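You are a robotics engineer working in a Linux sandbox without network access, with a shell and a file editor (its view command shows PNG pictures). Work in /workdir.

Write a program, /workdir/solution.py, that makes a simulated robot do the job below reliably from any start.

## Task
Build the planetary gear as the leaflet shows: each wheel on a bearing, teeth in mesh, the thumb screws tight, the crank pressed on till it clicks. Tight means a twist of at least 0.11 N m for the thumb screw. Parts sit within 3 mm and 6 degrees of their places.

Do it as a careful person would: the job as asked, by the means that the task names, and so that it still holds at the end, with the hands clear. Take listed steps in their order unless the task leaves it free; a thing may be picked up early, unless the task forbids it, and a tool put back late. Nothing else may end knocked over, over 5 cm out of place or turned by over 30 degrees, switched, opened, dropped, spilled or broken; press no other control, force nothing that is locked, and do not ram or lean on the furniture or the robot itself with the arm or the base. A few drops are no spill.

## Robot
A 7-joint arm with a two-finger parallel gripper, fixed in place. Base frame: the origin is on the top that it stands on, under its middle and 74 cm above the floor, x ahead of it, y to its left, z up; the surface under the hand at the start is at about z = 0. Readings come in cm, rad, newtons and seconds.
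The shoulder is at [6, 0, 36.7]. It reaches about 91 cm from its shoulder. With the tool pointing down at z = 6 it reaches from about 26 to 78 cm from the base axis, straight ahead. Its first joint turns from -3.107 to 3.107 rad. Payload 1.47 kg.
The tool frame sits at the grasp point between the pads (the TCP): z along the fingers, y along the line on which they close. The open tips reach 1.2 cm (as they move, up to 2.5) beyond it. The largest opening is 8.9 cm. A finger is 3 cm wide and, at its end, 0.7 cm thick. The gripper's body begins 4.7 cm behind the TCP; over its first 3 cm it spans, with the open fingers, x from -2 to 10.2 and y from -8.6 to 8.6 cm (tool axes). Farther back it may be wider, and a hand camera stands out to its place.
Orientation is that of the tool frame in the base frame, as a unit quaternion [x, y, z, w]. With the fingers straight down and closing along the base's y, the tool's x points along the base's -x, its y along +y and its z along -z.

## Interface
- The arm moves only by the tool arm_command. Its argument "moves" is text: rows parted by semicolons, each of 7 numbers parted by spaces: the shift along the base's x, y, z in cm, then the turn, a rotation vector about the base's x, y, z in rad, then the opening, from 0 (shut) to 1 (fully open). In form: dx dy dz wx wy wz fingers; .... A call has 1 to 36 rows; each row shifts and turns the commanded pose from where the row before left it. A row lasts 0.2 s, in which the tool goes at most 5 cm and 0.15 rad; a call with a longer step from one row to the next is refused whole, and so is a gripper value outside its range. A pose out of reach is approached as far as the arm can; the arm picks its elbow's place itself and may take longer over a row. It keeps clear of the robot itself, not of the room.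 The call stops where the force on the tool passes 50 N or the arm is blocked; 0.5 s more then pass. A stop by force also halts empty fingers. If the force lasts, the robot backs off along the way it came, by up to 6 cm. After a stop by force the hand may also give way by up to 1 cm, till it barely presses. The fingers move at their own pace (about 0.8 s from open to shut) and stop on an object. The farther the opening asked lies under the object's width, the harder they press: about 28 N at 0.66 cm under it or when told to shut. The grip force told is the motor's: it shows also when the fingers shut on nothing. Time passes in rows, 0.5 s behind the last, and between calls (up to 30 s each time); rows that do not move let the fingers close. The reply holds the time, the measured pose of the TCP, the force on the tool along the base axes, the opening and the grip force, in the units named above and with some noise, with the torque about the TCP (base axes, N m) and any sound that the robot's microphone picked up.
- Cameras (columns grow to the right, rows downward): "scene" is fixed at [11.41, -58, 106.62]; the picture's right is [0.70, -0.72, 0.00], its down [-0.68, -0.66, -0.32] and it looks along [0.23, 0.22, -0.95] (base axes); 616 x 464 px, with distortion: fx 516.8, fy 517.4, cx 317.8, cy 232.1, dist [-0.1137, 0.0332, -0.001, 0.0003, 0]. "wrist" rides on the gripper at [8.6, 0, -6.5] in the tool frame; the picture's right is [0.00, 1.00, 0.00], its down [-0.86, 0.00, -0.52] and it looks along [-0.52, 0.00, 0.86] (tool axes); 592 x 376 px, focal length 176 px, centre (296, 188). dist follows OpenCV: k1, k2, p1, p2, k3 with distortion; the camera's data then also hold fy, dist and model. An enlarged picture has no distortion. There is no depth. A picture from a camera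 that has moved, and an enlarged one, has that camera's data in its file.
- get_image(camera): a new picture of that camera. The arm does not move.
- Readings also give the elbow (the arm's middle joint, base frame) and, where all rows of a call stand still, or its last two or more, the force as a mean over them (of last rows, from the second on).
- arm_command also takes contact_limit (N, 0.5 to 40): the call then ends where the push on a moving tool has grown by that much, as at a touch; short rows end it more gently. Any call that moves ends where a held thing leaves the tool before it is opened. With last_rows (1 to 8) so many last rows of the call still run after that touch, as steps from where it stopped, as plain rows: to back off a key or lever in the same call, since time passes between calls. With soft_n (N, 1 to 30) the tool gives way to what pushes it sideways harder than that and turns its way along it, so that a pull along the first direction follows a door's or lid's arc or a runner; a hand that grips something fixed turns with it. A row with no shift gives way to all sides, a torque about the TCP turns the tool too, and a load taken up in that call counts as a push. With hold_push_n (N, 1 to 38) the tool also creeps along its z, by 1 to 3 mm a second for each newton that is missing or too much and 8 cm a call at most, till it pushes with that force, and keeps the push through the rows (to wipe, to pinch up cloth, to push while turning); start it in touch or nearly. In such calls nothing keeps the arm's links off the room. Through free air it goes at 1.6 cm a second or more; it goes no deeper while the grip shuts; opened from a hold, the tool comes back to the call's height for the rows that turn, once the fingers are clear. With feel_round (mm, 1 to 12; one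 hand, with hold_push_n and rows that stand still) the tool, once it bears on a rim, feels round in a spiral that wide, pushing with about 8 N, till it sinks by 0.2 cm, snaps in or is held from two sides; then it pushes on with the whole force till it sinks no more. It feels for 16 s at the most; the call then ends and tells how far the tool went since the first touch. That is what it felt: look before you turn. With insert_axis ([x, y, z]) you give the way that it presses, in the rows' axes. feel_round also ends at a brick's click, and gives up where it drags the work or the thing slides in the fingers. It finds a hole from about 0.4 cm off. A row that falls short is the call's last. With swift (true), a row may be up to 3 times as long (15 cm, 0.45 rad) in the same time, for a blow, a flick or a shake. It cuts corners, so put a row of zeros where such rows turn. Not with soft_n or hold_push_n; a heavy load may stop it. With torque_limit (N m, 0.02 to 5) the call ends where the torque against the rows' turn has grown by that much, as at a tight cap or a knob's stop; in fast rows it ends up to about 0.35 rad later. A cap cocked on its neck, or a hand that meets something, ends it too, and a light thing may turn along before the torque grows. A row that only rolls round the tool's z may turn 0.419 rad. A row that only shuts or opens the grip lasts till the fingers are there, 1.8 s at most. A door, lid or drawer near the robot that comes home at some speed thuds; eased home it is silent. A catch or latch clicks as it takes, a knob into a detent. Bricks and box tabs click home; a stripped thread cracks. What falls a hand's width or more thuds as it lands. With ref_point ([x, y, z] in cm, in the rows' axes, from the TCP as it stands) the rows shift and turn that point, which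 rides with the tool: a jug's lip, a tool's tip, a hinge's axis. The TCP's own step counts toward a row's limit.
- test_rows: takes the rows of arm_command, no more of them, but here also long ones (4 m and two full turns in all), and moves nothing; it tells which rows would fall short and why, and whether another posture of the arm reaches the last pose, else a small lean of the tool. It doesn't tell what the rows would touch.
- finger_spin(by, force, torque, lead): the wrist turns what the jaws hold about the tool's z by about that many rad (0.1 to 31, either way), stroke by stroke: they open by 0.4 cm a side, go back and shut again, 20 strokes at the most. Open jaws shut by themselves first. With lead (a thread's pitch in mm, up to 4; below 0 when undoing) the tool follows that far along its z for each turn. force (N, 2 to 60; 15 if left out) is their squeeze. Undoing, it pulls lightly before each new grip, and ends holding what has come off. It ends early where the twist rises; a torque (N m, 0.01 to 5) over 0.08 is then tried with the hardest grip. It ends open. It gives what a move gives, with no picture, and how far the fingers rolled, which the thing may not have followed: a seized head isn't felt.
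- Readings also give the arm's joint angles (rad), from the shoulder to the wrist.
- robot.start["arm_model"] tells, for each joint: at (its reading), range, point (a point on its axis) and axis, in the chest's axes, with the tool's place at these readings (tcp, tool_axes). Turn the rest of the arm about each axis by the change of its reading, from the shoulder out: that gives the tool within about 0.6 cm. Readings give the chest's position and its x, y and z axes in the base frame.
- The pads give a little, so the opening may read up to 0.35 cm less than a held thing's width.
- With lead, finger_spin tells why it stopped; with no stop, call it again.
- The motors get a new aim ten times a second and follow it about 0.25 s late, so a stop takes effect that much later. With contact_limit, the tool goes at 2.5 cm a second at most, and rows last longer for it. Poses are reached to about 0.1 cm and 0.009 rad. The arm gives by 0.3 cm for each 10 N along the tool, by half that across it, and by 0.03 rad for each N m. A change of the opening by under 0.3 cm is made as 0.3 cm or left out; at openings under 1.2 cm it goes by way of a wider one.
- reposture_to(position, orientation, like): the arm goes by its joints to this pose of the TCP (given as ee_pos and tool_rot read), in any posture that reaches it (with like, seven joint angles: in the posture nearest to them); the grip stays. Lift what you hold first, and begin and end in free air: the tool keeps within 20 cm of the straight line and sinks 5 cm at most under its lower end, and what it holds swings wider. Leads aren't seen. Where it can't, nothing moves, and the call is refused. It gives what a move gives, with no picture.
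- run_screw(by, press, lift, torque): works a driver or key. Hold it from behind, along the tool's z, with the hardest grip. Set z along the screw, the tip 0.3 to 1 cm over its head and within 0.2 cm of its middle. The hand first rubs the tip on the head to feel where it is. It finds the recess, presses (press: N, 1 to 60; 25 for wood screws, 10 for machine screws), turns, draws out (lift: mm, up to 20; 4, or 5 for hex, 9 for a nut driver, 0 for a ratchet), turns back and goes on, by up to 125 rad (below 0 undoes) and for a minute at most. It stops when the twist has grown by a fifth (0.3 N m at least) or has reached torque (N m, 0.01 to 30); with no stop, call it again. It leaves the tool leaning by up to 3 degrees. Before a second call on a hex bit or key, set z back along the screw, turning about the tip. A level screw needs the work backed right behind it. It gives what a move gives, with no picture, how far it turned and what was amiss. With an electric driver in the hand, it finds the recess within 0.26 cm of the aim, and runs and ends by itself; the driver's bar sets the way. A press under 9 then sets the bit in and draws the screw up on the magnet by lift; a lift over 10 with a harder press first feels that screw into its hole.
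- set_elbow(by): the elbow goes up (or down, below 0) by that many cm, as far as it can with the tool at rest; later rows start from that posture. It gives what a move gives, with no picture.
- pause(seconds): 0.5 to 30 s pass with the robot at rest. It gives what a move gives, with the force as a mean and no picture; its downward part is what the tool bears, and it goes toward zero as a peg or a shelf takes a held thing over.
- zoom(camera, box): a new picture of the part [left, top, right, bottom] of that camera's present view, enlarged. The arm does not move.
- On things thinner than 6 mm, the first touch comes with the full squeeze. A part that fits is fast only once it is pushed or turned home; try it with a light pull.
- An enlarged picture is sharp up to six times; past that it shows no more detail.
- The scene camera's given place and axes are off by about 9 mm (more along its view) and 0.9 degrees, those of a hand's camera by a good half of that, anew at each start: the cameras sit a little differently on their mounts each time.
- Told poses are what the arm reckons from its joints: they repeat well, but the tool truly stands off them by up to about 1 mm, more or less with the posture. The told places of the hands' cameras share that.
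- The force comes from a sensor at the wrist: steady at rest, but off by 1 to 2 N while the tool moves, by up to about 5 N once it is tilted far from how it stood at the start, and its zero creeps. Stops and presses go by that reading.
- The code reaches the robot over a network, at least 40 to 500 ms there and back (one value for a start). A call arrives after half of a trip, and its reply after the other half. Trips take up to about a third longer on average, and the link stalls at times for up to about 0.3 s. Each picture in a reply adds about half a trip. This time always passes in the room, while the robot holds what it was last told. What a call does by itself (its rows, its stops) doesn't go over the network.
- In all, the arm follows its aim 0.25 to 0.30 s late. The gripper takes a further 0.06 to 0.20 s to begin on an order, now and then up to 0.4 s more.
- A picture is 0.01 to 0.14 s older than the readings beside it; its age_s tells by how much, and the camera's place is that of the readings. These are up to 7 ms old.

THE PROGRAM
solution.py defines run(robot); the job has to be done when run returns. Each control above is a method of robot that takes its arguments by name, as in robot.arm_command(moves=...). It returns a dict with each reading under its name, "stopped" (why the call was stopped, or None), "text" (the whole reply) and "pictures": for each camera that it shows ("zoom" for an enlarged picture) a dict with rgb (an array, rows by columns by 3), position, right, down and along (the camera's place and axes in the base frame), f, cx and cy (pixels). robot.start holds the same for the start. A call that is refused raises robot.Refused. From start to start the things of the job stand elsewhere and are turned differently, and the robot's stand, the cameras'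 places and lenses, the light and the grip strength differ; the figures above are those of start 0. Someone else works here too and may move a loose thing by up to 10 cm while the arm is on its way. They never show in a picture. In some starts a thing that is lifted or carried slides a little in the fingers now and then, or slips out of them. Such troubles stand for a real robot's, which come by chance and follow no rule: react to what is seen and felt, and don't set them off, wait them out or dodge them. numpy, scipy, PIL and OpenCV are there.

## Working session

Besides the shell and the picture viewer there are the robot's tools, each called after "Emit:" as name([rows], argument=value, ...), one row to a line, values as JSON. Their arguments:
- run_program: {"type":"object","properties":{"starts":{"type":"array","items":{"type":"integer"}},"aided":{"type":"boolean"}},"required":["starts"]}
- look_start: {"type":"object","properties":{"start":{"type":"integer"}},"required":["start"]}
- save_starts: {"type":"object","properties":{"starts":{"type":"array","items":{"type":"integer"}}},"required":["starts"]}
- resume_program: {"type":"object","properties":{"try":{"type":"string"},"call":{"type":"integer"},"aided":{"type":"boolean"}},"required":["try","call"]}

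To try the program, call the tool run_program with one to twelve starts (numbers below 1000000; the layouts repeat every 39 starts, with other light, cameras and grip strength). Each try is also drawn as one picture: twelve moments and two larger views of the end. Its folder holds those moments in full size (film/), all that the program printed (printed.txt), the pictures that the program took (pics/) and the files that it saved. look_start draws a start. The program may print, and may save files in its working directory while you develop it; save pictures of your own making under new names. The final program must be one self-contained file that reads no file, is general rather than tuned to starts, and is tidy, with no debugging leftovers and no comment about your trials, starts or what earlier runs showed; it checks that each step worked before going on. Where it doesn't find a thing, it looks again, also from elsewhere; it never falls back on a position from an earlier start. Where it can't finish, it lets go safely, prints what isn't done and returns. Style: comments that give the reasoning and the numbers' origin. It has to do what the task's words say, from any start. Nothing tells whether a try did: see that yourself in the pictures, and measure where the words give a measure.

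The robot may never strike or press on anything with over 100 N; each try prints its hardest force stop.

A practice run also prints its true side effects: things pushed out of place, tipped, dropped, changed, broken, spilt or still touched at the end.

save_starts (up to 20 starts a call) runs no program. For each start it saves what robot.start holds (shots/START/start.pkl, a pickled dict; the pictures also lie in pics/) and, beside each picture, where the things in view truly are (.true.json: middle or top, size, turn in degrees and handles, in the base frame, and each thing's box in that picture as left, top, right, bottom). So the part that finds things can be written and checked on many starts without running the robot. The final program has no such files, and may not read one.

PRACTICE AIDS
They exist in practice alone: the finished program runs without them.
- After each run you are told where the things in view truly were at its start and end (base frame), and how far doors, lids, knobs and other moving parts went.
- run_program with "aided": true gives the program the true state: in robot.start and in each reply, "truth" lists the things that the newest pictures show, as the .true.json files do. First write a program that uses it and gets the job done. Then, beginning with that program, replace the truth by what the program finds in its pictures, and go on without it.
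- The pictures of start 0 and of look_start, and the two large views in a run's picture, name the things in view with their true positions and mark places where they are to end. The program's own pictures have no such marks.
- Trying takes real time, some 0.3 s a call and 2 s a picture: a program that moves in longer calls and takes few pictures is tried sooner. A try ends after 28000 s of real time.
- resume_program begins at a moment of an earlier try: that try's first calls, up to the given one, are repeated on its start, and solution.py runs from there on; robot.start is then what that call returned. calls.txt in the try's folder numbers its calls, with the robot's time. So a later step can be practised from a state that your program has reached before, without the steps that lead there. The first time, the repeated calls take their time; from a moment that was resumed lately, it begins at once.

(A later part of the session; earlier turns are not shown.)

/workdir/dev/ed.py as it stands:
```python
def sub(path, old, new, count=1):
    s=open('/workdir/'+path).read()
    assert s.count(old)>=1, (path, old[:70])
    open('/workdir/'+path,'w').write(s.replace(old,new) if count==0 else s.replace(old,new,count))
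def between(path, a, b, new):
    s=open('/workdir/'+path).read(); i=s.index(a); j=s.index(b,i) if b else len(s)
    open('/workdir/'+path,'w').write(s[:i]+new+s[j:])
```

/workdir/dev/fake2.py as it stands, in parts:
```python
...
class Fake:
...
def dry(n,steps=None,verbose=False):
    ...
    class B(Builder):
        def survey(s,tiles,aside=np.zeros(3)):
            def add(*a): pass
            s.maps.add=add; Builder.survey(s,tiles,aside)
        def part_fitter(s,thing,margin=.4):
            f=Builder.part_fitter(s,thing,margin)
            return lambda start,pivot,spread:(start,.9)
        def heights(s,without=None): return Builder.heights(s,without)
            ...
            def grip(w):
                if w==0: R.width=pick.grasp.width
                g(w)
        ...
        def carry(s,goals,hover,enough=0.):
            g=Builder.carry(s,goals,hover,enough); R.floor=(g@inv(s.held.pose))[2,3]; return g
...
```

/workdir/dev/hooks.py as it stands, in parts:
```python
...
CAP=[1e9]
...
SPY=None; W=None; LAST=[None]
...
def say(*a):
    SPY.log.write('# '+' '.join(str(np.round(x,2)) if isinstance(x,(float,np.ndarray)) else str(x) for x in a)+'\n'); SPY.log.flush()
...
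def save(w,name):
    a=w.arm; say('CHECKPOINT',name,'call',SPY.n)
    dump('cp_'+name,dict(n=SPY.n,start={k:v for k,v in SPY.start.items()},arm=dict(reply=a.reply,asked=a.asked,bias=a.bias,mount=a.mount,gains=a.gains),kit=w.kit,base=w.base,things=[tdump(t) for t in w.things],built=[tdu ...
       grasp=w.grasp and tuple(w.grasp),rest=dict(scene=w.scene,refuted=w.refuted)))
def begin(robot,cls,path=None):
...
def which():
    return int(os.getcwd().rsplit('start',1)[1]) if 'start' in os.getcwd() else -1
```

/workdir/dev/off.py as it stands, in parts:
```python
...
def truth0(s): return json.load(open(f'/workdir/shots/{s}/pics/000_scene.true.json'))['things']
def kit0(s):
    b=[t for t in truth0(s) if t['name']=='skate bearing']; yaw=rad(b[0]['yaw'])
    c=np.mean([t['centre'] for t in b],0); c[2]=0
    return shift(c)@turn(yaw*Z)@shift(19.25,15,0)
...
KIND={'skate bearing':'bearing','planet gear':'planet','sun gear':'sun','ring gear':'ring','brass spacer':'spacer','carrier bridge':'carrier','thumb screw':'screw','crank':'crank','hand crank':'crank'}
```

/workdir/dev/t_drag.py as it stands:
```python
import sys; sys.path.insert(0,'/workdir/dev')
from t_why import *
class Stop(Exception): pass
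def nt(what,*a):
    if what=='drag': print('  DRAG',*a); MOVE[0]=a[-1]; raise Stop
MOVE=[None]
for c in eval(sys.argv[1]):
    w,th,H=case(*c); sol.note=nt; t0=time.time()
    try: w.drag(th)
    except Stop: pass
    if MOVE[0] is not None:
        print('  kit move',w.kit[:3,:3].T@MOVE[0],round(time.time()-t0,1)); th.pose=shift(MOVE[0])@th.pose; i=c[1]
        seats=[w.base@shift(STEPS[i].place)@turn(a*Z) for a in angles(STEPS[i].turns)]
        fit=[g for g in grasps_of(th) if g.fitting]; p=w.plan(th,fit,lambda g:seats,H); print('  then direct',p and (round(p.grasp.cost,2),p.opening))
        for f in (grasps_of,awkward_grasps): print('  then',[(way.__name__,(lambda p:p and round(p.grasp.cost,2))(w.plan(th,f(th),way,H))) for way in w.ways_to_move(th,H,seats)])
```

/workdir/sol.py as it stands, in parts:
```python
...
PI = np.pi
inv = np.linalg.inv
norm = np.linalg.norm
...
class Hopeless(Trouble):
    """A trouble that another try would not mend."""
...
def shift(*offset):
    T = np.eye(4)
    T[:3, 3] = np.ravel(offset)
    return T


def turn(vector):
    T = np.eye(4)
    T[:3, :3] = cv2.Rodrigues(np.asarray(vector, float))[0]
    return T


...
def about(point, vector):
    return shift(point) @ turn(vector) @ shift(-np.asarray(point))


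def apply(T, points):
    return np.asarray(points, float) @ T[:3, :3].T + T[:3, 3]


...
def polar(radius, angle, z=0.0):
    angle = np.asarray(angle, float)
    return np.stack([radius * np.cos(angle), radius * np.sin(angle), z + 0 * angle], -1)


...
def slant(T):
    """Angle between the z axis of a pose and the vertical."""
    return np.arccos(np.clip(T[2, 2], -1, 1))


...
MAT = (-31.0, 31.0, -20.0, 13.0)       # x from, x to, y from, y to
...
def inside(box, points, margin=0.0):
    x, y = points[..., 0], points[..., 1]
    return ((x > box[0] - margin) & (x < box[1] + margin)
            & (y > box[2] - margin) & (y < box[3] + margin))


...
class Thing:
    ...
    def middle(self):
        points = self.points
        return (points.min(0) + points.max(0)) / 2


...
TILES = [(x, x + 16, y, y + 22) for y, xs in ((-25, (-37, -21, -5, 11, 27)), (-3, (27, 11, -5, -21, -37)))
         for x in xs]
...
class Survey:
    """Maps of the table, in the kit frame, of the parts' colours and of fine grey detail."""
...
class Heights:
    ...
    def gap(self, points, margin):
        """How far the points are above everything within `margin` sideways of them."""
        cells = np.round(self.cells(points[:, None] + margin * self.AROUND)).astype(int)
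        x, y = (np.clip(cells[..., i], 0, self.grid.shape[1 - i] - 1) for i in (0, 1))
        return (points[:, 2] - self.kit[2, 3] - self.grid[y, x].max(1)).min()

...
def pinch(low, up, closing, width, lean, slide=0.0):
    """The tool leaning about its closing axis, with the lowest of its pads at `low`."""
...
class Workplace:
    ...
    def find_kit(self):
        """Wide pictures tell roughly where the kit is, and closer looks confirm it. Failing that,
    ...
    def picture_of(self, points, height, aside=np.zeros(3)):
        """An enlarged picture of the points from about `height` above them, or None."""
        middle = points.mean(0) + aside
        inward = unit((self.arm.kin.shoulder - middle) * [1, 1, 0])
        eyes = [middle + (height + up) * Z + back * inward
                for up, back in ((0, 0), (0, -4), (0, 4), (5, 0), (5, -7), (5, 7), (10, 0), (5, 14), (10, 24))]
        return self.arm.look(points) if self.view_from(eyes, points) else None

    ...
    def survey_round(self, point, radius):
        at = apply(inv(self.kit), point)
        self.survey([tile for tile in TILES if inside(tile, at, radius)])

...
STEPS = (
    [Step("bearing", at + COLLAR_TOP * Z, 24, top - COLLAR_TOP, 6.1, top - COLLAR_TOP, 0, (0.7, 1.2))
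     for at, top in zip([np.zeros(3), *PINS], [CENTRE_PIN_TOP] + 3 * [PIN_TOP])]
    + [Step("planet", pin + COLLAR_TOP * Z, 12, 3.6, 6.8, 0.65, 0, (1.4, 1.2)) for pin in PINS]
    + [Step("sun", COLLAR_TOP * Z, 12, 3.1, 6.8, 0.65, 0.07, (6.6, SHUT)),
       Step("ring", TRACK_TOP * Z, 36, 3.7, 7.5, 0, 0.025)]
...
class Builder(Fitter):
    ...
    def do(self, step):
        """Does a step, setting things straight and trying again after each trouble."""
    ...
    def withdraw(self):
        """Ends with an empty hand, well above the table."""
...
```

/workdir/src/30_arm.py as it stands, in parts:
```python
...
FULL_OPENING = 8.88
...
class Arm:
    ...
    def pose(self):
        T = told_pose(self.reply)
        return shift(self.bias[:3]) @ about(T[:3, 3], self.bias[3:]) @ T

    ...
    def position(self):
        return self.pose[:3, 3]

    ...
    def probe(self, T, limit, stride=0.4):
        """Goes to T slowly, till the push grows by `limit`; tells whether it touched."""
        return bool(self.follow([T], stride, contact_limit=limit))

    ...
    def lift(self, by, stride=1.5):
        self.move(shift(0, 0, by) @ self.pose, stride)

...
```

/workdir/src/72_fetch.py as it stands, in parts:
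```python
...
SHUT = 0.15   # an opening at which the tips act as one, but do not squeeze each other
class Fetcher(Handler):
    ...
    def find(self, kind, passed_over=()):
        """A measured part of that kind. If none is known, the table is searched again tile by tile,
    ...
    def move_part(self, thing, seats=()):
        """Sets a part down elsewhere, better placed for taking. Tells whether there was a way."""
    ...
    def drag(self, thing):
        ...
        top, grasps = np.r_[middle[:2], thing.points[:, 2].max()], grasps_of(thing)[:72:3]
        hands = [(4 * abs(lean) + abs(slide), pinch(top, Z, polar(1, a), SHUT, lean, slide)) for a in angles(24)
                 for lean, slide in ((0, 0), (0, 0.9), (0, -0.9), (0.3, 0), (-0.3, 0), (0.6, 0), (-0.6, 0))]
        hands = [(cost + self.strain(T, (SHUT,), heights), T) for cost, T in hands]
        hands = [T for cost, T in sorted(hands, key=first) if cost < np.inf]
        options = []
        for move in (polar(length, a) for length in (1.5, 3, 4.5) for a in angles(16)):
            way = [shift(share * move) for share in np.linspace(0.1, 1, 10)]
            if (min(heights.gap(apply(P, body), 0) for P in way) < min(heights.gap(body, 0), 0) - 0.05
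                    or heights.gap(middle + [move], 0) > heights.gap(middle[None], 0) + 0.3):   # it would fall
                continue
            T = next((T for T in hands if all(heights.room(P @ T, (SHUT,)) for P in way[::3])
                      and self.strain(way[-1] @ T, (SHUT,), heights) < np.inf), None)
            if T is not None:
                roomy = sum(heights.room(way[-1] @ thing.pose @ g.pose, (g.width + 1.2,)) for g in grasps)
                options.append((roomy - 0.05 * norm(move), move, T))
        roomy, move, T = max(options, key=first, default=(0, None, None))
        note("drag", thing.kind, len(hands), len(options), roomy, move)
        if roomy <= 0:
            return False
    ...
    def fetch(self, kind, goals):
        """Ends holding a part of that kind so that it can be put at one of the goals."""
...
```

```bash
cd /workdir && cat > /tmp/e3.py <<'EOF'
import sys; sys.path.insert(0,'/workdir/dev')
from ed import *
between('src/72_fetch.py','        hands = [(4 * abs(lean)','        hands = [(cost +','''        stances = [(0, x, y) for x in (0, 0.8, -0.8, 1.5, -1.5) for y in (0, 0.8, -0.8)]
        stances += [(lean, 0, 0) for lean in (0.3, -0.3, 0.6, -0.6)]
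        hands = [(4 * abs(lean) + abs(x) + 2 * abs(y), pinch(top, Z, polar(1, a), SHUT, lean) @ shift(x, y, 0))
                 for a in angles(24) for lean, x, y in stances]
''')
EOF
python3 /tmp/e3.py && ./build.sh && python3 dev/t_drag.py "[(18,3,352),(17,3,313)]" | grep -v "room\|direct None"; python3 - <<'EOF'
import json,glob,numpy as np,sys
sys.path.insert(0,'/workdir/dev')
from off import *
for s in range(20):
    try: K=kit0(s); tr=truth0(s)
    except Exception as e: continue
    print(s,[(t['name'][:9],np.round(apply(inv(K),t['centre']),1).tolist()) for t in tr if t['name'] in KIND and not inside(MAT,apply(inv(K),t['centre']),-0.5)])
EOF
```

```text
== 18 3 bearing [-1.312 -1.772  3.077] axis [-0.  0.  1.] reach 44
  DRAG bearing 23 16 7.515000000000001 [-1.722 -4.157  0.   ]
  kit move [ 1.726 -4.156  0.   ] 2.0
  then direct (0.8, 3.4000000000000004)
  then [('standing', np.float64(0.6))]
  then [('standing', 0)]
== 17 3 bearing [ 2.936 -3.641  3.069] axis [ 0. -0.  1.] reach 48
  DRAG bearing 162 6 0.175 [-1.386  0.574  0.   ]
  kit move [-1.386 -0.573  0.   ] 1.6
  then [('standing', np.float64(0.6))]
  then [('standing', np.float64(0.55))]
0 [('planet ge', [-32.0, -21.5, 1.1]), ('brass spa', [32.5, -13.7, 1.1]), ('brass spa', [32.1, -3.9, 1.1]), ('sun gear', [-13.7, -21.5, 3.8])]
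1 [('planet ge', [-31.2, -20.8, 1.2]), ('brass spa', [32.8, -7.1, 0.6]), ('brass spa', [14.5, 14.5, 1.1]), ('thumb scr', [-0.2, -20.0, 1.7])]
2 [('planet ge', [-9.4, -21.6, 1.1]), ('brass spa', [31.9, -10.2, 1.1]), ('sun gear', [-31.2, -21.6, 3.7]), ('thumb scr', [31.3, -5.0, 1.0])]
3 [('planet ge', [-15.3, -21.5, 1.2]), ('brass spa', [25.9, -20.8, 1.1])]
4 [('planet ge', [4.1, -21.2, 1.2]), ('brass spa', [10.0, -21.2, 0.6]), ('sun gear', [-4.9, -21.4, 3.8])]
5 [('thumb scr', [-16.1, -21.3, 0.9])]
6 [('planet ge', [11.2, -20.8, 1.3]), ('brass spa', [15.5, 14.9, 0.6])]
7 [('planet ge', [-31.8, -20.4, 1.2]), ('thumb scr', [8.7, -20.1, 1.0])]
8 [('planet ge', [0.2, -21.0, 1.2]), ('sun gear', [-13.9, -21.7, 3.7]), ('thumb scr', [20.3, -20.1, 1.0])]
9 [('brass spa', [-5.6, -19.9, 1.9]), ('thumb scr', [32.1, -7.0, 0.9])]
10 [('brass spa', [22.2, -21.4, 0.7]), ('planet ge', [1.7, -19.5, 1.5]), ('thumb scr', [26.7, -21.6, 0.9])]
11 [('planet ge', [-17.8, -20.3, 1.4]), ('carrier b', [-3.4, 13.8, 1.0]), ('thumb scr', [20.8, -20.8, 0.9])]
12 [('planet ge', [-32.5, -20.9, 0.7]), ('brass spa', [-1.8, -19.8, 1.9])]
13 [('planet ge', [-7.7, -20.5, 1.4]), ('sun gear', [4.7, -21.7, 3.7])]
14 [('planet ge', [-10.4, -21.6, 1.1]), ('thumb scr', [11.7, 12.7, 1.7])]
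15 [('planet ge', [-16.5, -21.6, 1.2]), ('sun gear', [10.2, -22.5, 3.6]), ('thumb scr', [24.7, -21.6, 0.9])]
16 [('planet ge', [-10.2, -21.1, 1.2]), ('planet ge', [15.9, -21.4, 1.2]), ('brass spa', [-0.7, -21.4, 1.1]), ('sun gear', [1.4, 12.5, 4.1])]
17 [('brass spa', [-2.3, -21.3, 0.6]), ('planet ge', [-5.0, 14.0, 1.2]), ('planet ge', [6.8, 13.5, 1.4]), ('carrier b', [16.1, 12.9, 1.2])]
18 [('planet ge', [-5.6, 14.0, 1.2]), ('planet ge', [10.6, -21.7, 1.1]), ('thumb scr', [31.8, -10.7, 0.9])]
19 [('brass spa', [0.1, 14.8, 0.6]), ('planet ge', [-14.1, -21.1, 1.2])]
```

```bash
cd /workdir && cat > /tmp/e4.py <<'EOF'
import sys; sys.path.insert(0,'/workdir/dev')
from ed import *
sub('src/72_fetch.py','''            if (min(heights.gap(apply(P, body), 0) for P in way) < min(heights.gap(body, 0), 0) - 0.05
                    or heights.gap(middle + [move], 0) > heights.gap(middle[None], 0) + 0.3):   # it would fall
                continue
''','''            blocked = min(heights.gap(apply(P, body), 0) for P in way) < min(heights.gap(body, 0), 0) - 0.05
            falls = heights.gap(middle + [move], 0) > heights.gap(middle[None], 0) + 0.3
            to_the_edge = apply(inv(self.kit), middle + move)[1] < MAT[2] + 3 and move @ self.kit[:3, 1] < -0.1
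            if blocked or falls or to_the_edge:
                continue
''')
EOF
python3 /tmp/e4.py; cat > dev/d2.py <<'EOF'
IGNORE=[]
_things,_glints=Survey.things,Survey.glints
def keep(L): return [t for t in L if not any(k==t.kind and norm((t.middle-p)[:2])<2.5 for k,p in IGNORE)]
def mute(L):
    K=keep(L)
    for t in L:
        if t not in K: t.merit=0.01
    return L
Survey.things=lambda s:mute(_things(s)); Survey.glints=lambda s,k,n:keep(_glints(s,k,n))
class Dev(Builder):
    tries=0
    def planets_heading(s):
        return Builder.planets_heading(s) if any(p.kind=='planet' for p in s.built) else 0.
    def tighten(s,screw):
        s.arm.lift(max(0.5, s.base[2, 3] + 15 - s.arm.position[2]))
    def recover(s):
        s.tries+=1
        if s.tries>4: raise Hopeless('gave up')
        Builder.recover(s)
    def only_new(s,kind):
        IGNORE[:]=[(kind,t.middle) for t in s.things if t.kind==kind and t.merit>.5]
        for t in s.things:
            if t.kind==kind: t.merit=0.01
    def drop(s,i,at,gentle=False,R=np.eye(4),name=''):
        step=STEPS[i]; kind=step.kind; IGNORE[:]=[]
        for t in s.things:
            if t.merit==0.01: t.merit=1.
        goals=[s.base@shift(at)@turn(a*Z)@R for a in angles(24)]
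        for _ in range(3):
            try: s.fetch(kind,goals); s.carry(goals,0.3 if gentle else 0); break
            except Trouble as e: say('TROUBLE before drop',e); Builder.recover(s)
        arm=s.arm
        if gentle: arm.probe(shift(0,0,-.6)@arm.pose,2,.2)
        arm.grip(s.grasp.width+.8); s.held=None; arm.lift(4); s.scene=arm.position; arm.grip(FULL_OPENING)
        v=s.picture_of(apply(s.kit,polar(9,angles(8),3)+np.array(at)*[1,1,0]),20)
        if v: Image.fromarray(v.picture['rgb']).save(f'drop{i}{name}.jpg',quality=90)
        tr=[apply(inv(s.kit),t['centre']) for t in SPY.truth or [] if kind in t['name']]
        tr=[p for p in tr if all(norm((p-b.middle)[:2])>.5 or b.kind!=kind for b in s.built)]
        p=min(tr,key=lambda p:norm((p-at)[:2]),default=None)
        say('DROP',i,kind,at,'now',p); print(f'[{i} {kind} fell to {None if p is None else np.round(p,1)}]',end=' ')
        s.only_new(kind); s.survey_round(s.scene,11)
    def step(s,i):
        s.tries=0; save(s,str(i))
        try: s.do(STEPS[i]); print(i,'ok',round(SPY.t),end='; ')
        except Trouble as e: print(i,'FAILED',e,round(SPY.t)); say('FAILED',i,e); s.withdraw()
def behind(w):
    IGNORE[:]=[('spacer',t.middle) for t in w.things if t.kind=='spacer' and apply(inv(w.kit),t.middle)[1]<12.5]; mute(w.things)
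    w.step(1); w.step(9)
def between_pins(w):
    w.step(0); w.drop(1,(-1.4,-1.9,7.0)); w.step(1); w.drop(2,(1.5,1.4,7.0)); w.step(2)
def on_tip(w):
    w.drop(13,(11,2,.8),True); w.step(13); w.drop(14,(-5.5,5.5,2.8),True); w.step(14); w.drop(15,(-8.6,-3,3.0)); w.step(15)
def flip(w):
    global planet_way_up
    true=planet_way_up
    planet_way_up=lambda views,T:true(views,T)@about((0,0,.7),PI*X)
    th=w.find('planet'); IGNORE[:]=[('planet',t.middle) for t in w.things if t.kind=='planet' and t is not th]; mute(w.things)
    seats=[w.base@x for x in w.seats(STEPS[4])]
    for k in range(3):
        if not w.move_part(th,seats): print('no way'); break
        th=w.find('planet'); print('tilt',round(np.degrees(slant(th.pose))),end='; ')
        if th.pose[2,2]>.9: break
    planet_way_up=true; w.step(1); w.step(4)
def by_plate(w):
    w.step(1); w.drop(9,(-8.25,.6,2.2)); w.step(9); w.step(2); w.drop(10,(1,8.3,2.2)); w.step(10)
def over_gear(w):
    R=np.random.default_rng(which())
    for i in (13,14,15):
        w.drop(i,polar(R.uniform(2.5,6.3),R.uniform(0,6.3),10.5),R=turn(polar(R.uniform(0,.7),R.uniform(0,6.3)))); w.step(i)
SCENES={19:behind,47:behind,18:between_pins,17:between_pins,0:on_tip,2:on_tip,15:flip,6:by_plate}
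def run(robot):
    n=which(); CAP[0]=3200
    w=begin(robot,Dev,None if n in SCENES else f'/workdir/runs/020_start{n}/cp_13.pkl')
    try:
        if n in SCENES: w.find_kit(); w.survey(TILES); SCENES[n](w)
        else: over_gear(w)
    except Exception as e:
        print('END',repr(e),traceback.format_exc()[-700:] if not isinstance(e,(Trouble,Timeout)) else '')
    CAP[0]=1e9; w.withdraw()
EOF
./build.sh dev/hooks.py dev/d2.py; grep -H "CHECKPOINT 13" runs/020_start{5,14,48,57,1}/log.txt; (time python3 dev/fake2.py "range(120,123)") 2>&1 | cut -c1-260
```

```text
runs/020_start5/log.txt:# CHECKPOINT 13 call 582
runs/020_start14/log.txt:# CHECKPOINT 13 call 625
runs/020_start48/log.txt:# CHECKPOINT 13 call 585
runs/020_start57/log.txt:# CHECKPOINT 13 call 598
runs/020_start1/log.txt:# CHECKPOINT 13 call 643
Traceback (most recent call last):
  File "/workdir/dev/fake2.py", line 125, in <module>
    for n in eval(sys.argv[1]): dry(n,sys.argv[2].split(',') if len(sys.argv)>2 else None,len(sys.argv)>3)
                                ~~~^^^^^^^^^^^^^^^^^^^^^^^^^^^^^^^^^^^^^^^^^^^^^^^^^^^^^^^^^^^^^^^^^^^^^^^
  File "/workdir/dev/fake2.py", line 120, in dry
    try: w.do(step)
         ~~~~^^^^^^
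  File "/workdir/sol.py", line 2558, in do
    self.place(step)
    ~~~~~~~~~~^^^^^^
  File "/workdir/sol.py", line 2424, in place
    self.fetch(step.kind, [self.base @ seat for seat in seats])
    ~~~~~~~~~~^^^^^^^^^^^^^^^^^^^^^^^^^^^^^^^^^^^^^^^^^^^^^^^^^
  File "/workdir/sol.py", line 2171, in fetch
    if self.move_part(thing, goals):
       ~~~~~~~~~~~~~~^^^^^^^^^^^^^^
  File "/workdir/dev/fake2.py", line 93, in move_part
    return Builder.move_part(s,thing,seats)
           ~~~~~~~~~~~~~~~~~^^^^^^^^^^^^^^^
  File "/workdir/sol.py", line 2097, in move_part
    self.pick(thing, pick)
    ~~~~~~~~~^^^^^^^^^^^^^
  File "/workdir/dev/fake2.py", line 84, in pick
    try: Builder.pick(s,thing,pick)
         ~~~~~~~~~~~~^^^^^^^^^^^^^^
  File "/workdir/sol.py", line 1845, in pick
    fit = self.part_fitter(thing, loose=True)
TypeError: dry.<locals>.B.part_fitter() got an unexpected keyword argument 'loose'

real	0m4.065s
user	0m4.110s
sys	0m0.199s
```

```bash
cd /workdir && sed -i 's/def part_fitter(s,thing,margin=.4):/def part_fitter(s,thing,margin=.4,loose=False):/; s/Builder.part_fitter(s,thing,margin)/Builder.part_fitter(s,thing,margin,loose)/' dev/fake2.py dev/fake.py && (time python3 dev/fake2.py "range(120,122)") 2>&1 | cut -c1-260; python3 dev/t_survey.py 2>&1 | tail -30 | cut -c1-220; cat dev/t_survey.py | head -30
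```

```text
120 t 1656 calls 943 pics 159 30 (be,82,5) (be,87,5) (be,51,2) (be,49,1) (pl,49,2) (pl,55,1) (pl,87,4) (su,49,2) (ri,37,5) (sp,66,7) (sp,59,5) (sp,28,3) (ca,30,1) (sc,260,6) (sc,261,4) (sc,260,5) (cr,114,7)
121 t 1662 calls 938 pics 157 30 (be,81,5) (be,97,5) (be,50,2) (be,45,1) (pl,55,1) (pl,49,1) (pl,91,2) (su,61,1) (ri,41,2) (sp,88,65) (sp,63,5) (sp,28,3) (ca,36,1) (sc,232,2) (sc,262,5) (sc,225,2) (cr,125,9)

real	2m59.667s
user	2m57.243s
sys	0m0.441s
0 4.2 bea 1.35/0.2 1.33/0.1 1.29/0.2 1.24/0.3 | car 0.84/1.3 | cra 0.96/1.4 0.15X(37,0) | pla 0.86/0.2 0.81/0.1 0.81/0.2 0.19X(37,9) | rin 0.80/0.2 0.06X(37,-8) | scr 2.18/0.4 1.96/0.8 1.94/0.6 1.28X(20,-18) 0.20X(-3,17)
2 4.2 bea 1.37/0.1 1.32/0.1 1.30/0.0 1.27/0.0 | car 0.87/0.4 | cra 0.92/1.1 0.14X(38,0) | pla 0.88/0.2 0.80/0.2 0.79/0.2 0.20X(37,9) | rin 0.81/0.1 0.06X(37,-8) | scr 2.28/0.7 1.96/0.8 1.73/0.2 1.31X(-5,16) 1.30X(4,-18) 
3 4.4 bea 1.23/0.0 1.22/0.1 1.16/0.1 1.12/0.0 | car 0.88/0.1 | cra 0.89/1.1 0.14X(38,1) | pla 0.85/0.2 0.83/0.1 0.81/0.1 0.19X(37,9) | rin 0.80/0.1 0.06X(38,-8) | scr 2.19/0.4 2.10/0.5 1.78/0.2 1.35X(8,15) 1.26X(8,-19) 0
4 4.2 bea 1.39/0.1 1.35/0.1 1.35/0.2 1.32/0.2 | car 0.83/1.7 | cra 0.91/1.3 0.15X(37,1) | pla 0.90/0.1 0.80/0.2 0.78/0.1 0.19X(37,9) | rin 0.80/0.1 0.06X(37,-8) | scr 1.97/0.7 1.60/0.4 1.45/0.1 1.42X(-19,-21) | spa 0.91/
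6 4.1 bea 1.42/0.1 1.39/0.1 1.38/0.2 1.37/0.0 | car 0.88/0.1 | cra 0.96/1.2 0.15X(38,0) | pla 0.82/0.2 0.81/0.2 0.81/0.2 0.20X(37,9) | rin 0.80/0.1 0.06X(38,-8) | scr 2.30/0.5 2.27/0.5 2.15/0.4 1.52X(9,-16) | spa 0.75/0.
8 4.3 bea 1.44/0.2 1.43/0.2 1.41/0.2 1.41/0.2 | car 0.82/0.6 | cra 0.90/1.0 0.15X(38,0) | pla 0.85/0.3 0.84/0.3 0.80/0.2 0.19X(37,9) | rin 0.80/0.1 0.06X(38,-8) | scr 1.99/0.5 1.90/0.7 1.66X(-2,14) 1.63/0.4 | spa 0.86/0.
10 4.4 bea 1.38/0.2 1.35/0.1 1.32/0.3 1.30/0.1 | car 0.85/0.2 | cra 0.89/2.3 0.14X(38,0) | pla 0.88/0.1 0.80/0.2 0.75/0.2 0.19X(38,9) | rin 0.81/0.1 0.06X(37,-8) | scr 2.24/0.4 2.05/0.7 1.95/0.1 1.19X(-5,-12) 1.03X(-5,-1
12 4.3 bea 1.40/0.0 1.39/0.1 1.37/0.2 1.36/0.1 | car 0.90/1.6 | cra 0.96/1.6 0.14X(38,0) | pla 0.88/0.2 0.83/0.1 0.80/0.2 0.19X(37,9) | rin 0.83/0.2 0.06X(38,-8) | scr 2.16/0.7 2.09/0.8 2.05/0.2 1.55X(10,0) 1.16X(12,-1) 
16 4.5 bea 1.32/0.1 1.26/0.1 1.19/0.1 1.15/0.1 | car 0.82/1.2 | cra 0.97/0.6 0.14X(38,0) | pla 0.85/0.1 0.85/0.1 0.78/0.1 0.19X(37,9) | rin 0.79/0.2 0.06X(37,-8) | scr 2.29/0.9 2.05/0.6 1.81/0.2 1.27X(17,-10) 0.20X(-6,19
17 4.6 bea 1.42/0.2 1.40/0.2 1.38/0.2 1.36/0.1 | car 0.86/1.6 | cra 0.94/1.6 0.15X(37,1) | pla 0.78/0.1 0.77/0.2 0.71/0.0 0.19X(37,9) | rin 0.81/0.0 0.06X(37,-8) | scr 2.31/0.6 2.11/0.4 2.09/0.6 1.40X(1,-18) 0.20X(-1,19)
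import sys; sys.path.insert(0,'/workdir/dev')
from off import *
ims=[]
for s in STARTS:
    D=data(s); t0=time.time(); S=Survey(D['kit'])
    for b,d in D['survey']: S.add(b,vload(d),D["kit"],[])
    T=S.things(); out={}
    tr=[t for t in D['truth'] if t['name'] in KIND]+[t for t,_ in D['close'] if t['name']=='crank']
    for th in sorted(T,key=lambda t:-t.merit):
        d=min(norm((np.array(t['centre'])-th.middle)[:2]) for t in tr if KIND[t['name']]==th.kind)
        k=apply(inv(D['kit']),th.middle)
        out.setdefault(th.kind,[]).append(f"{th.merit:.2f}"+(f"/{d:.1f}" if d<2.5 else f"X({k[0]:.0f},{k[1]:.0f})"))
    print(s,round(time.time()-t0,1),' | '.join(k[:3]+' '+' '.join(v) for k,v in sorted(out.items())))
    if s in (2,12): ims+=[Image.fromarray(np.clip(S.maps[n][::-1]*f,0,255).astype(np.uint8)) for n,f in(('stripes',6000),('seal',300))]
mont(ims,'v/a.png',2,0.7)
```

Emit:
run_program(starts=[19,47,18,17,0,2,15,6], aided=true)

```text
start 19: the program ran to its end; ended at 305 s after 175 calls; force stops 0; side effects: none; picture: runs/022_start19/film.png
truly, at the start (base frame, cm): skate bearing middle [9.8, -19.9, 1.8], turned -45.0 degrees; skate bearing middle [13.6, -23.8, 1.8], turned -45.0 degrees; skate bearing middle [17.5, -27.7, 1.8], turned -45.0 degrees; skate bearing middle [21.4, -31.6, 1.8], turned -45.0 degrees; planet gear middle [19.0, -20.2, 1.5], turned -167.0 degrees; brass spacer middle [50.3, -18.4, 0.6], turned -46.0 degrees; planet gear middle [14.9, -33.7, 1.2], turned -85.0 degrees; brass spacer middle [33.9, -38.1, 1.9], turned 19.0 degrees; planet gear middle [24.2, -25.5, 1.5], turned -39.0 degrees; brass spacer middle [63.1, -47.2, 1.9], turned -39.0 degrees; sun gear middle [39.6, -52.8, 4.1], turned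 -151.0 degrees; ring gear middle [28.8, -12.2, 1.6], turned -45.0 degrees; carrier bridge middle [55.4, -41.7, 1.2], turned 11.0 degrees; thumb screw middle [53.5, -57.4, 1.7], turned 168.0 degrees; thumb screw middle [59.2, -52.1, 1.7], turned 67.0 degrees; thumb screw middle [40.0, -43.3, 1.7], turned 69.0 degrees
truly, at the end (base frame, cm): skate bearing middle [9.8, -19.9, 1.8], turned -45.0 degrees; skate bearing middle [13.6, -23.8, 1.8], turned -45.0 degrees; skate bearing middle [42.4, -26.2, 3.4], turned 30.0 degrees; skate bearing middle [21.4, -31.6, 1.8], turned -45.0 degrees; planet gear middle [19.0, -20.2, 1.5], turned -167.0 degrees; brass spacer middle [42.3, -26.2, 4.8], turned 101.0 degrees; planet gear middle [14.9, -33.7, 1.2], turned -86.0 degrees; brass spacer middle [33.9, -38.1, 1.9], turned 19.0 degrees; planet gear middle [24.3, -25.5, 1.5], turned -39.0 degrees; brass spacer middle [63.1, -47.2, 1.9], turned -39.0 degrees; sun gear middle [39.6, -52.8, 4.1], turned -151.0 degrees; ring gear middle [28.9, -12.2, 1.6], turned -45.0 degrees; carrier bridge middle [55.4, -41.7, 1.2], turned 11.0 degrees; thumb screw middle [53.5, -57.4, 1.7], turned 168.0 degrees; thumb screw middle [59.2, -52.1, 1.7], turned 67.0 degrees; thumb screw middle [40.0, -43.3, 1.7], turned 69.0 degrees
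1 ok 142; 9 ok 303;

start 47: the program ran to its end; ended at 416 s after 208 calls; force stops 0; side effects: none; picture: runs/022_start47/film.png
truly, at the start (base frame, cm): skate bearing middle [16.0, -17.2, 1.8], turned 0.0 degrees; skate bearing middle [21.5, -17.2, 1.8], turned 0.0 degrees; skate bearing middle [27.0, -17.2, 1.8], turned 0.0 degrees; skate bearing middle [32.5, -17.2, 1.8], turned 0.0 degrees; planet gear middle [43.7, -23.2, 1.2], turned -21.0 degrees; brass spacer middle [69.6, 7.8, 1.9], turned -56.0 degrees; planet gear middle [26.5, -10.9, 1.5], turned -100.0 degrees; brass spacer middle [58.0, -12.9, 1.9], turned -147.0 degrees; planet gear middle [38.6, -15.3, 1.5], turned 67.0 degrees; brass spacer middle [65.1, -5.5, 1.9], turned 92.0 degrees; sun gear middle [29.6, -23.9, 3.7], turned 140.0 degrees; ring gear middle [24.0, 1.8, 1.6], turned 0.0 degrees; carrier bridge middle [72.2, -10.3, 1.2], turned 98.0 degrees; thumb screw middle [47.4, 9.8, 1.7], turned -73.0 degrees; thumb screw middle [63.8, -22.3, 1.0], turned -165.0 degrees; thumb screw middle [57.2, -17.4, 1.7], turned -177.0 degrees
truly, at the end (base frame, cm): skate bearing middle [43.5, 1.4, 3.4], turned 106.0 degrees; skate bearing middle [21.5, -17.2, 1.8], turned 0.0 degrees; skate bearing middle [27.0, -17.2, 1.8], turned 0.0 degrees; skate bearing middle [32.5, -17.2, 1.8], turned 0.0 degrees; planet gear middle [43.7, -23.2, 1.2], turned -21.0 degrees; brass spacer middle [69.6, 7.8, 1.9], turned -56.0 degrees; planet gear middle [26.5, -10.9, 1.5], turned -100.0 degrees; brass spacer middle [58.0, -12.9, 1.9], turned -147.0 degrees; planet gear middle [38.6, -15.3, 1.5], turned 67.0 degrees; brass spacer middle [65.1, -5.5, 1.9], turned 92.0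 degrees; sun gear middle [29.6, -23.9, 3.7], turned 139.0 degrees; ring gear middle [24.0, 1.8, 1.6], turned 0.0 degrees; carrier bridge middle [72.2, -10.3, 1.2], turned 98.0 degrees; thumb screw middle [47.4, 9.8, 1.7], turned -73.0 degrees; thumb screw middle [63.8, -22.4, 1.0], turned -166.0 degrees; thumb screw middle [57.2, -17.4, 1.7], turned -177.0 degrees
1 ok 228; 9 FAILED no spacer is to be found 412

start 18: the program ran to its end; ended at 637 s after 426 calls; force stops 0; side effects: none; picture: runs/022_start18/film.png
truly, at the start (base frame, cm): skate bearing middle [2.7, -27.0, 1.8], turned -45.0 degrees; skate bearing middle [6.6, -30.9, 1.8], turned -45.0 degrees; skate bearing middle [10.5, -34.8, 1.8], turned -45.0 degrees; skate bearing middle [14.3, -38.7, 1.8], turned -45.0 degrees; planet gear middle [12.8, -25.5, 1.5], turned -92.0 degrees; brass spacer middle [41.6, -27.2, 1.9], turned -44.0 degrees; planet gear middle [38.7, -22.0, 1.2], turned -28.0 degrees; brass spacer middle [38.0, -68.5, 1.9], turned -151.0 degrees; planet gear middle [24.9, -58.7, 1.1], turned -166.0 degrees; brass spacer middle [47.0, -52.4, 1.9], turned -14.0 degrees; sun gear middle [22.9, -47.4, 4.1], turned 48.0 degrees; ring gear middle [21.8, -19.2, 1.6], turned -45.0 degrees; carrier bridge middle [54.7, -49.9, 1.2], turned -51.0 degrees; thumb screw middle [47.7, -65.9, 0.9], turned -73.0 degrees; thumb screw middle [36.9, -65.0, 1.7], turned 63.0 degrees; thumb screw middle [36.4, -52.8, 1.7], turned 135.0 degrees
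truly, at the end (base frame, cm): skate bearing middle [35.4, -33.2, 3.4], turned -42.0 degrees; skate bearing middle [32.8, -35.8, 3.4], turned -17.0 degrees; skate bearing middle [10.5, -34.8, 1.8], turned -45.0 degrees; skate bearing middle [29.3, -34.9, 3.4], turned -121.0 degrees; planet gear middle [12.8, -25.5, 1.5], turned -92.0 degrees; brass spacer middle [41.6, -27.2, 1.9], turned -44.0 degrees; planet gear middle [38.7, -21.9, 1.2], turned -28.0 degrees; brass spacer middle [38.0, -68.5, 1.9], turned -151.0 degrees; planet gear middle [24.9, -58.7, 1.1], turned -165.0 degrees; brass spacer middle [47.0, -52.4, 1.9], turned -14.0 degrees; sun gear middle [22.9, -47.4, 4.1], turned 48.0 degrees; ring gear middle [21.8, -19.2, 1.6], turned -45.0 degrees; carrier bridge middle [54.7, -49.9, 1.2], turned -51.0 degrees; thumb screw middle [47.7, -65.9, 0.9], turned -73.0 degrees; thumb screw middle [36.9, -65.0, 1.7], turned 63.0 degrees; thumb screw middle [36.4, -52.8, 1.7], turned 135.0 degrees
0 ok 127; [1 bearing fell to [-1.3 -2.1  3.2]] 1 ok 304; [2 bearing fell to [2.1 1.8 3.2]] bearing: the fingers closed to 0.0 cm on the bearing
2 ok 636;

start 17: the program ran to its end; ended at 557 s after 392 calls; force stops 0; side effects: none; picture: runs/022_start17/film.png
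truly, at the start (base frame, cm): skate bearing middle [2.7, -27.0, 1.8], turned -45.0 degrees; skate bearing middle [6.6, -30.9, 1.8], turned -45.0 degrees; skate bearing middle [10.5, -34.8, 1.8], turned -45.0 degrees; skate bearing middle [14.3, -38.7, 1.8], turned -45.0 degrees; planet gear middle [18.0, -31.1, 1.5], turned 26.0 degrees; brass spacer middle [16.1, -49.3, 0.6], turned -46.0 degrees; planet gear middle [39.1, -22.4, 1.2], turned 113.0 degrees; brass spacer middle [42.7, -42.6, 1.9], turned 105.0 degrees; planet gear middle [47.1, -31.1, 1.4], turned 150.0 degrees; brass spacer middle [51.3, -58.4, 1.9], turned 102.0 degrees; sun gear middle [18.1, -42.7, 4.1], turned -161.0 degrees; ring gear middle [21.8, -19.2, 1.6], turned -45.0 degrees; carrier bridge middle [53.3, -38.1, 1.2], turned 144.0 degrees; thumb screw middle [46.6, -52.5, 1.7], turned 146.0 degrees; thumb screw middle [33.4, -50.9, 1.7], turned 107.0 degrees; thumb screw middle [54.3, -53.3, 1.7], turned 40.0 degrees
truly, at the end (base frame, cm): skate bearing middle [32.8, -35.9, 3.4], turned -3.0 degrees; skate bearing middle [29.3, -34.9, 3.4], turned -98.0 degrees; skate bearing middle [10.5, -34.8, 1.8], turned -45.0 degrees; skate bearing middle [35.3, -33.3, 3.4], turned 80.0 degrees; planet gear middle [18.0, -31.1, 1.5], turned 26.0 degrees; brass spacer middle [16.1, -49.3, 0.6], turned -46.0 degrees; planet gear middle [39.2, -22.4, 1.2], turned 113.0 degrees; brass spacer middle [42.7, -42.6, 1.9], turned 105.0 degrees; planet gear middle [47.1, -31.1, 1.3], turned 149.0 degrees; brass spacer middle [51.3, -58.4, 1.9], turned 102.0 degrees; sun gear middle [18.1, -42.7, 4.1], turned -161.0 degrees; ring gear middle [21.8, -19.2, 1.6], turned -45.0 degrees; carrier bridge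 middle [53.4, -38.1, 1.2], turned 143.0 degrees; thumb screw middle [46.6, -52.5, 1.7], turned 146.0 degrees; thumb screw middle [33.4, -50.9, 1.7], turned 107.0 degrees; thumb screw middle [54.3, -53.3, 1.7], turned 40.0 degrees
0 ok 135; [1 bearing fell to [-1.4 -2.1  3.2]] bearing: the fingers closed to 1.4 cm on the bearing
1 ok 394; [2 bearing fell to [2.2 1.6 3.2]] 2 ok 556;

start 0: the program ran to its end; ended at 3207 s after 1707 calls; force stops 0; side effects: none; picture: runs/022_start0/film.png
truly, at the start (base frame, cm): skate bearing middle [9.8, -19.9, 1.8], turned -45.0 degrees; skate bearing middle [13.6, -23.8, 1.8], turned -45.0 degrees; skate bearing middle [17.5, -27.7, 1.8], turned -45.0 degrees; skate bearing middle [21.4, -31.6, 1.8], turned -45.0 degrees; planet gear middle [2.0, -21.3, 1.1], turned -123.0 degrees; brass spacer middle [43.7, -59.0, 1.9], turned 160.0 degrees; planet gear middle [29.7, -35.9, 1.5], turned 113.0 degrees; brass spacer middle [53.1, -61.4, 1.1], turned -169.0 degrees; planet gear middle [53.8, -26.3, 1.5], turned 117.0 degrees; brass spacer middle [59.7, -54.2, 1.1], turned -57.0 degrees; sun gear middle [14.9, -34.3, 3.8], turned 48.0 degrees; ring gear middle [28.8, -12.2, 1.6], turned -45.0 degrees; carrier bridge middle [62.3, -40.8, 1.2], turned -114.0 degrees; thumb screw middle [33.0, -39.6, 1.7], turned 35.0 degrees; thumb screw middle [25.7, -40.4, 1.7], turned 138.0 degrees; thumb screw middle [51.4, -45.9, 1.7], turned 2.0 degrees
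truly, at the end (base frame, cm): skate bearing middle [26.4, -32.4, 1.2], turned -75.0 degrees; skate bearing middle [13.6, -23.8, 1.8], turned -45.0 degrees; skate bearing middle [51.9, -40.9, 1.2], turned -45.0 degrees; skate bearing middle [21.5, -31.7, 1.8], turned -44.0 degrees; planet gear middle [2.0, -21.3, 1.1], turned -123.0 degrees; brass spacer middle [43.7, -59.0, 1.9], turned 160.0 degrees; planet gear middle [29.7, -35.9, 1.5], turned 113.0 degrees; brass spacer middle [53.1, -61.4, 1.1], turned -169.0 degrees; planet gear middle [53.8, -26.3, 1.5], turned 117.0 degrees; brass spacer middle [59.7, -54.2, 1.1], turned -57.0 degrees; sun gear middle [54.7, -32.4, 4.1], turned 120.0 degrees; ring gear middle [28.8, -12.2, 1.6], turned -45.0 degrees; carrier bridge middle [62.3, -40.8, 1.2], turned -114.0 degrees; thumb screw middle [32.3, -23.8, 1.5], turned -124.0 degrees; thumb screw middle [39.8, -21.2, 4.0], turned 101.0 degrees; thumb screw middle [49.1, -35.1, 2.1], turned 27.0 degrees
[13 screw fell to [10.9  2.1  2.1]] screw: the fingers closed to 2.2 cm on the screw
screw: the fingers closed to 2.2 cm on the screw
screw: the fingers closed to 2.2 cm on the screw
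screw: the fingers closed to 2.2 cm on the screw
screw: the screw is no longer where it was
13 FAILED gave up 1367
[14 screw fell to [-5.5  5.3  4. ]] screw: the screw is no longer where it was
screw: the screw is no longer where it was
screw: the screw is no longer where it was
screw: the fingers closed to 2.2 cm on the screw
screw: the fingers closed to 2.2 cm on the screw
14 FAILED gave up 3095
[15 screw fell to [-8.9 -1.8  1.5]] END Timeout()

start 2: the program ran to its end; ended at 2848 s after 1625 calls; force stops 0; side effects: none; picture: runs/022_start2/film.png
truly, at the start (base frame, cm): skate bearing middle [2.7, -27.0, 1.8], turned -45.0 degrees; skate bearing middle [6.6, -30.9, 1.8], turned -45.0 degrees; skate bearing middle [10.5, -34.8, 1.8], turned -45.0 degrees; skate bearing middle [14.4, -38.7, 1.8], turned -45.0 degrees; planet gear middle [8.1, -22.6, 1.5], turned -45.0 degrees; brass spacer middle [41.9, -30.8, 1.9], turned 50.0 degrees; planet gear middle [10.8, -44.5, 1.1], turned -11.0 degrees; brass spacer middle [55.0, -48.5, 1.9], turned 101.0 degrees; planet gear middle [16.7, -29.4, 1.5], turned 132.0 degrees; brass spacer middle [48.1, -65.6, 1.1], turned 151.0 degrees; sun gear middle [-4.6, -29.1, 3.7], turned -177.0 degrees; ring gear middle [21.8, -19.2, 1.6], turned -45.0 degrees; carrier bridge middle [51.0, -39.3, 1.2], turned 9.0 degrees; thumb screw middle [44.8, -66.6, 1.7], turned 10.0 degrees; thumb screw middle [51.4, -61.5, 1.0], turned 40.0 degrees; thumb screw middle [44.7, -59.3, 1.7], turned 68.0 degrees
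truly, at the end (base frame, cm): skate bearing middle [2.7, -27.0, 1.8], turned -45.0 degrees; skate bearing middle [6.6, -30.9, 1.8], turned -45.0 degrees; skate bearing middle [10.5, -34.9, 1.8], turned -43.0 degrees; skate bearing middle [14.3, -38.6, 1.8], turned -45.0 degrees; planet gear middle [8.1, -22.6, 1.5], turned -45.0 degrees; brass spacer middle [41.9, -30.8, 1.9], turned 50.0 degrees; planet gear middle [10.8, -44.5, 1.1], turned -11.0 degrees; brass spacer middle [55.0, -48.5, 1.9], turned 101.0 degrees; planet gear middle [16.7, -29.4, 1.5], turned 132.0 degrees; brass spacer middle [48.1, -65.6, 1.1], turned 151.0 degrees; sun gear middle [-4.6, -29.1, 3.7], turned -177.0 degrees; ring gear middle [21.8, -19.2, 1.6], turned -45.0 degrees; carrier bridge middle [51.0, -39.3, 1.2], turned 9.0 degrees; thumb screw middle [24.5, -31.8, 2.1], turned -117.0 degrees; thumb screw middle [32.8, -28.0, 4.0], turned -139.0 degrees; thumb screw middle [41.8, -42.4, 2.1], turned -117.0 degrees
[13 screw fell to [11.1  1.9  2.2]] screw: the fingers closed to 2.2 cm on the screw
screw: the fingers closed to 2.1 cm on the screw
screw: the fingers closed to 2.3 cm on the screw
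screw: the screw is no longer where it was
screw: the fingers closed to 2.1 cm on the screw
13 FAILED gave up 1035
[14 screw fell to [-5.5  5.5  4.1]] screw: the fingers closed to 2.2 cm on the screw
screw: the fingers closed to 2.2 cm on the screw
screw: the fingers closed to 2.1 cm on the screw
screw: the fingers closed to 2.1 cm on the screw
screw: the fingers closed to 2.2 cm on the screw
14 FAILED gave up 2036
[15 screw fell to [-8.5 -3.2  2.2]] screw: the fingers closed to 2.2 cm on the screw
screw: the fingers closed to 2.2 cm on the screw
screw: the fingers closed to 2.2 cm on the screw
screw: the fingers closed to 2.1 cm on the screw
screw: the fingers closed to 2.2 cm on the screw
15 FAILED gave up 2845

start 15: the program ran to its end; ended at 368 s after 199 calls; force stops 0; side effects: none; picture: runs/022_start15/film.png
truly, at the start (base frame, cm): skate bearing middle [2.7, -27.0, 1.8], turned -45.0 degrees; skate bearing middle [6.6, -30.9, 1.8], turned -45.0 degrees; skate bearing middle [10.5, -34.8, 1.8], turned -45.0 degrees; skate bearing middle [14.3, -38.7, 1.8], turned -45.0 degrees; planet gear middle [5.8, -39.5, 1.2], turned 33.0 degrees; brass spacer middle [44.2, -62.3, 1.9], turned -91.0 degrees; planet gear middle [19.3, -44.3, 1.5], turned 162.0 degrees; brass spacer middle [30.0, -60.0, 1.9], turned -62.0 degrees; planet gear middle [18.0, -31.2, 1.5], turned 120.0 degrees; brass spacer middle [47.7, -36.5, 1.9], turned 32.0 degrees; sun gear middle [24.0, -59.0, 3.6], turned -134.0 degrees; ring gear middle [21.8, -19.2, 1.6], turned -45.0 degrees; carrier bridge middle [52.6, -42.0, 1.2], turned -105.0 degrees; thumb screw middle [33.8, -20.8, 1.7], turned 93.0 degrees; thumb screw middle [34.9, -68.6, 0.9], turned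 -89.0 degrees; thumb screw middle [55.3, -50.6, 1.7], turned 173.0 degrees
truly, at the end (base frame, cm): skate bearing middle [2.7, -27.0, 1.8], turned -45.0 degrees; skate bearing middle [35.3, -33.3, 3.4], turned -30.0 degrees; skate bearing middle [10.5, -34.8, 1.8], turned -45.0 degrees; skate bearing middle [14.3, -38.7, 1.8], turned -45.0 degrees; planet gear middle [35.3, -33.3, 3.7], turned -45.0 degrees; brass spacer middle [44.2, -62.3, 1.9], turned -91.0 degrees; planet gear middle [19.3, -44.3, 1.5], turned 162.0 degrees; brass spacer middle [30.0, -60.0, 1.9], turned -62.0 degrees; planet gear middle [18.0, -31.2, 1.5], turned 120.0 degrees; brass spacer middle [47.6, -36.5, 1.9], turned 32.0 degrees; sun gear middle [24.0, -59.0, 3.6], turned -134.0 degrees; ring gear middle [21.8, -19.2, 1.6], turned -45.0 degrees; carrier bridge middle [52.6, -42.0, 1.2], turned -105.0 degrees; thumb screw middle [33.8, -20.8, 1.7], turned 93.0 degrees; thumb screw middle [34.9, -68.6, 0.9], turned -89.0 degrees; thumb screw middle [55.3, -50.6, 1.7], turned 173.0 degrees
tilt 180; tilt 180; tilt 180; 1 ok 315; 4 ok 366;

start 6: the program ran to its end; ended at 628 s after 349 calls; force stops 0; side effects: none; picture: runs/022_start6/film.png
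truly, at the start (base frame, cm): skate bearing middle [21.0, -17.2, 1.8], turned 0.0 degrees; skate bearing middle [26.5, -17.2, 1.8], turned 0.0 degrees; skate bearing middle [32.0, -17.2, 1.8], turned 0.0 degrees; skate bearing middle [37.5, -17.2, 1.8], turned 0.0 degrees; planet gear middle [31.4, -9.3, 1.5], turned -120.0 degrees; brass spacer middle [66.2, -11.3, 1.9], turned -174.0 degrees; planet gear middle [42.4, -15.7, 1.5], turned -104.0 degrees; brass spacer middle [36.7, -21.3, 1.9], turned 158.0 degrees; planet gear middle [59.7, -23.0, 1.3], turned -115.0 degrees; brass spacer middle [64.0, 12.7, 0.6], turned 180.0 degrees; sun gear middle [78.1, -15.4, 4.1], turned -66.0 degrees; ring gear middle [29.0, 1.8, 1.6], turned 0.0 degrees; carrier bridge middle [67.0, 2.2, 1.2], turned 0.0 degrees; thumb screw middle [59.9, 7.6, 1.7], turned -126.0 degrees; thumb screw middle [67.6, -18.9, 1.7], turned -178.0 degrees; thumb screw middle [73.8, 8.2, 1.7], turned -153.0 degrees
truly, at the end (base frame, cm): skate bearing middle [21.0, -17.2, 1.8], turned 0.0 degrees; skate bearing middle [48.5, 1.4, 3.4], turned 57.0 degrees; skate bearing middle [32.0, -17.2, 1.8], turned 0.0 degrees; skate bearing middle [45.4, -4.0, 3.4], turned 13.0 degrees; planet gear middle [31.4, -9.3, 1.5], turned -120.0 degrees; brass spacer middle [48.5, 1.4, 4.8], turned 5.0 degrees; planet gear middle [42.4, -15.7, 1.5], turned -104.0 degrees; brass spacer middle [36.7, -21.3, 1.9], turned 158.0 degrees; planet gear middle [59.7, -23.0, 1.3], turned -115.0 degrees; brass spacer middle [45.4, -4.0, 4.8], turned -98.0 degrees; sun gear middle [78.1, -15.4, 4.1], turned -66.0 degrees; ring gear middle [29.0, 1.8, 1.6], turned 0.0 degrees; carrier bridge middle [67.0, 2.2, 1.2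], turned 0.0 degrees; thumb screw middle [59.9, 7.6, 1.7], turned -126.0 degrees; thumb screw middle [67.6, -18.9, 1.7], turned -178.0 degrees; thumb screw middle [73.8, 8.2, 1.7], turned -153.0 degrees
1 ok 173; [9 spacer fell to [-8.2  0.6  2. ]] 9 ok 336; 2 ok 409; [10 spacer fell to [1.  8.3 2. ]] 10 ok 626;
```

Emit:
resume_program(try="020_start5", call=582, aided=true)

```text
start 5: the program ran to its end; ended at 3201 s after 1354 calls; force stops 2, the hardest at 71 N; side effects: none; picture: runs/023_start5/film.png
truly, at the start (base frame, cm): skate bearing middle [2.7, -27.0, 1.8], turned -45.0 degrees; skate bearing middle [6.6, -30.9, 1.8], turned -45.0 degrees; skate bearing middle [10.5, -34.8, 1.8], turned -45.0 degrees; skate bearing middle [14.3, -38.7, 1.8], turned -45.0 degrees; planet gear middle [10.9, -26.2, 1.5], turned -144.0 degrees; brass spacer middle [23.0, -25.0, 1.9], turned 133.0 degrees; planet gear middle [18.5, -22.5, 1.5], turned -125.0 degrees; brass spacer middle [35.1, -61.7, 1.9], turned 100.0 degrees; planet gear middle [26.4, -56.4, 1.5], turned 68.0 degrees; brass spacer middle [44.4, -50.5, 1.9], turned 161.0 degrees; sun gear middle [18.1, -46.1, 4.1], turned -96.0 degrees; ring gear middle [28.7, -16.0, 1.6], turned -130.0 degrees; carrier bridge middle [55.8, -44.4, 1.2], turned -60.0 degrees; thumb screw middle [6.3, -39.5, 0.9], turned -83.0 degrees; thumb screw middle [50.6, -53.6, 1.7], turned -140.0 degrees; thumb screw middle [55.2, -55.3, 1.7], turned 156.0 degrees
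truly, at the end (base frame, cm): planet gear middle [33.6, -39.3, 3.7], turned -132.0 degrees; planet gear middle [29.3, -34.9, 3.7], turned -105.0 degrees; planet gear middle [35.3, -33.3, 3.7], turned 108.0 degrees; brass spacer middle [29.3, -34.9, 4.8], turned 154.0 degrees; sun gear middle [32.7, -35.8, 6.3], turned -62.0 degrees; ring gear middle [32.7, -35.8, 3.8], turned -69.0 degrees; carrier bridge middle [33.3, -35.2, 6.3], turned -45.0 degrees; thumb screw middle [35.3, -36.3, 3.4], turned -116.0 degrees; thumb screw middle [35.3, -33.3, 7.3], turned 16.0 degrees; thumb screw middle [32.3, -32.3, 4.0], turned 82.0 degrees; hand crank middle [31.5, -50.0, 1.9], turned 141.0 degrees; gear kit board middle [30.3, -38.3, 1.0], turned -45.0 degrees; gear base middle [32.7, -35.8, 3.7], turned -45.0 degrees; blue handwheel middle [53.6, -68.0, 1.1], turned -28.0 degrees; red sprocket middle [47.6, -74.0, 1.1], turned -45.0 degrees; green bobbin middle [59.6, -62.0, 1.2], turned -11.0 degrees
[13 screw fell to [-9.1  2.1  1.8]] 13 ok 1070; [14 screw fell to [-3.4  2.6  4.1]] screw: the fingers cannot get at the screw
screw: the fingers cannot get at the screw
screw: the fingers cannot get at the screw
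screw: the fingers cannot get at the screw
screw: the fingers cannot get at the screw
14 FAILED gave up 1748
[15 screw fell to [2.2 1.6 3.5]] screw: the fingers cannot get at the screw
screw: the way was cut short: stopped in row 18: the force on the tool passed its limit at 61 N (the readings are from after the stop); the commanded pose is now the measured one
screw: the way was cut short: stopped in row 19: the force on the tool passed its limit at 71 N (the readings are from after the stop); the commanded pose is now the measured one
screw: the fingers cannot get at the screw
END Timeout()
```

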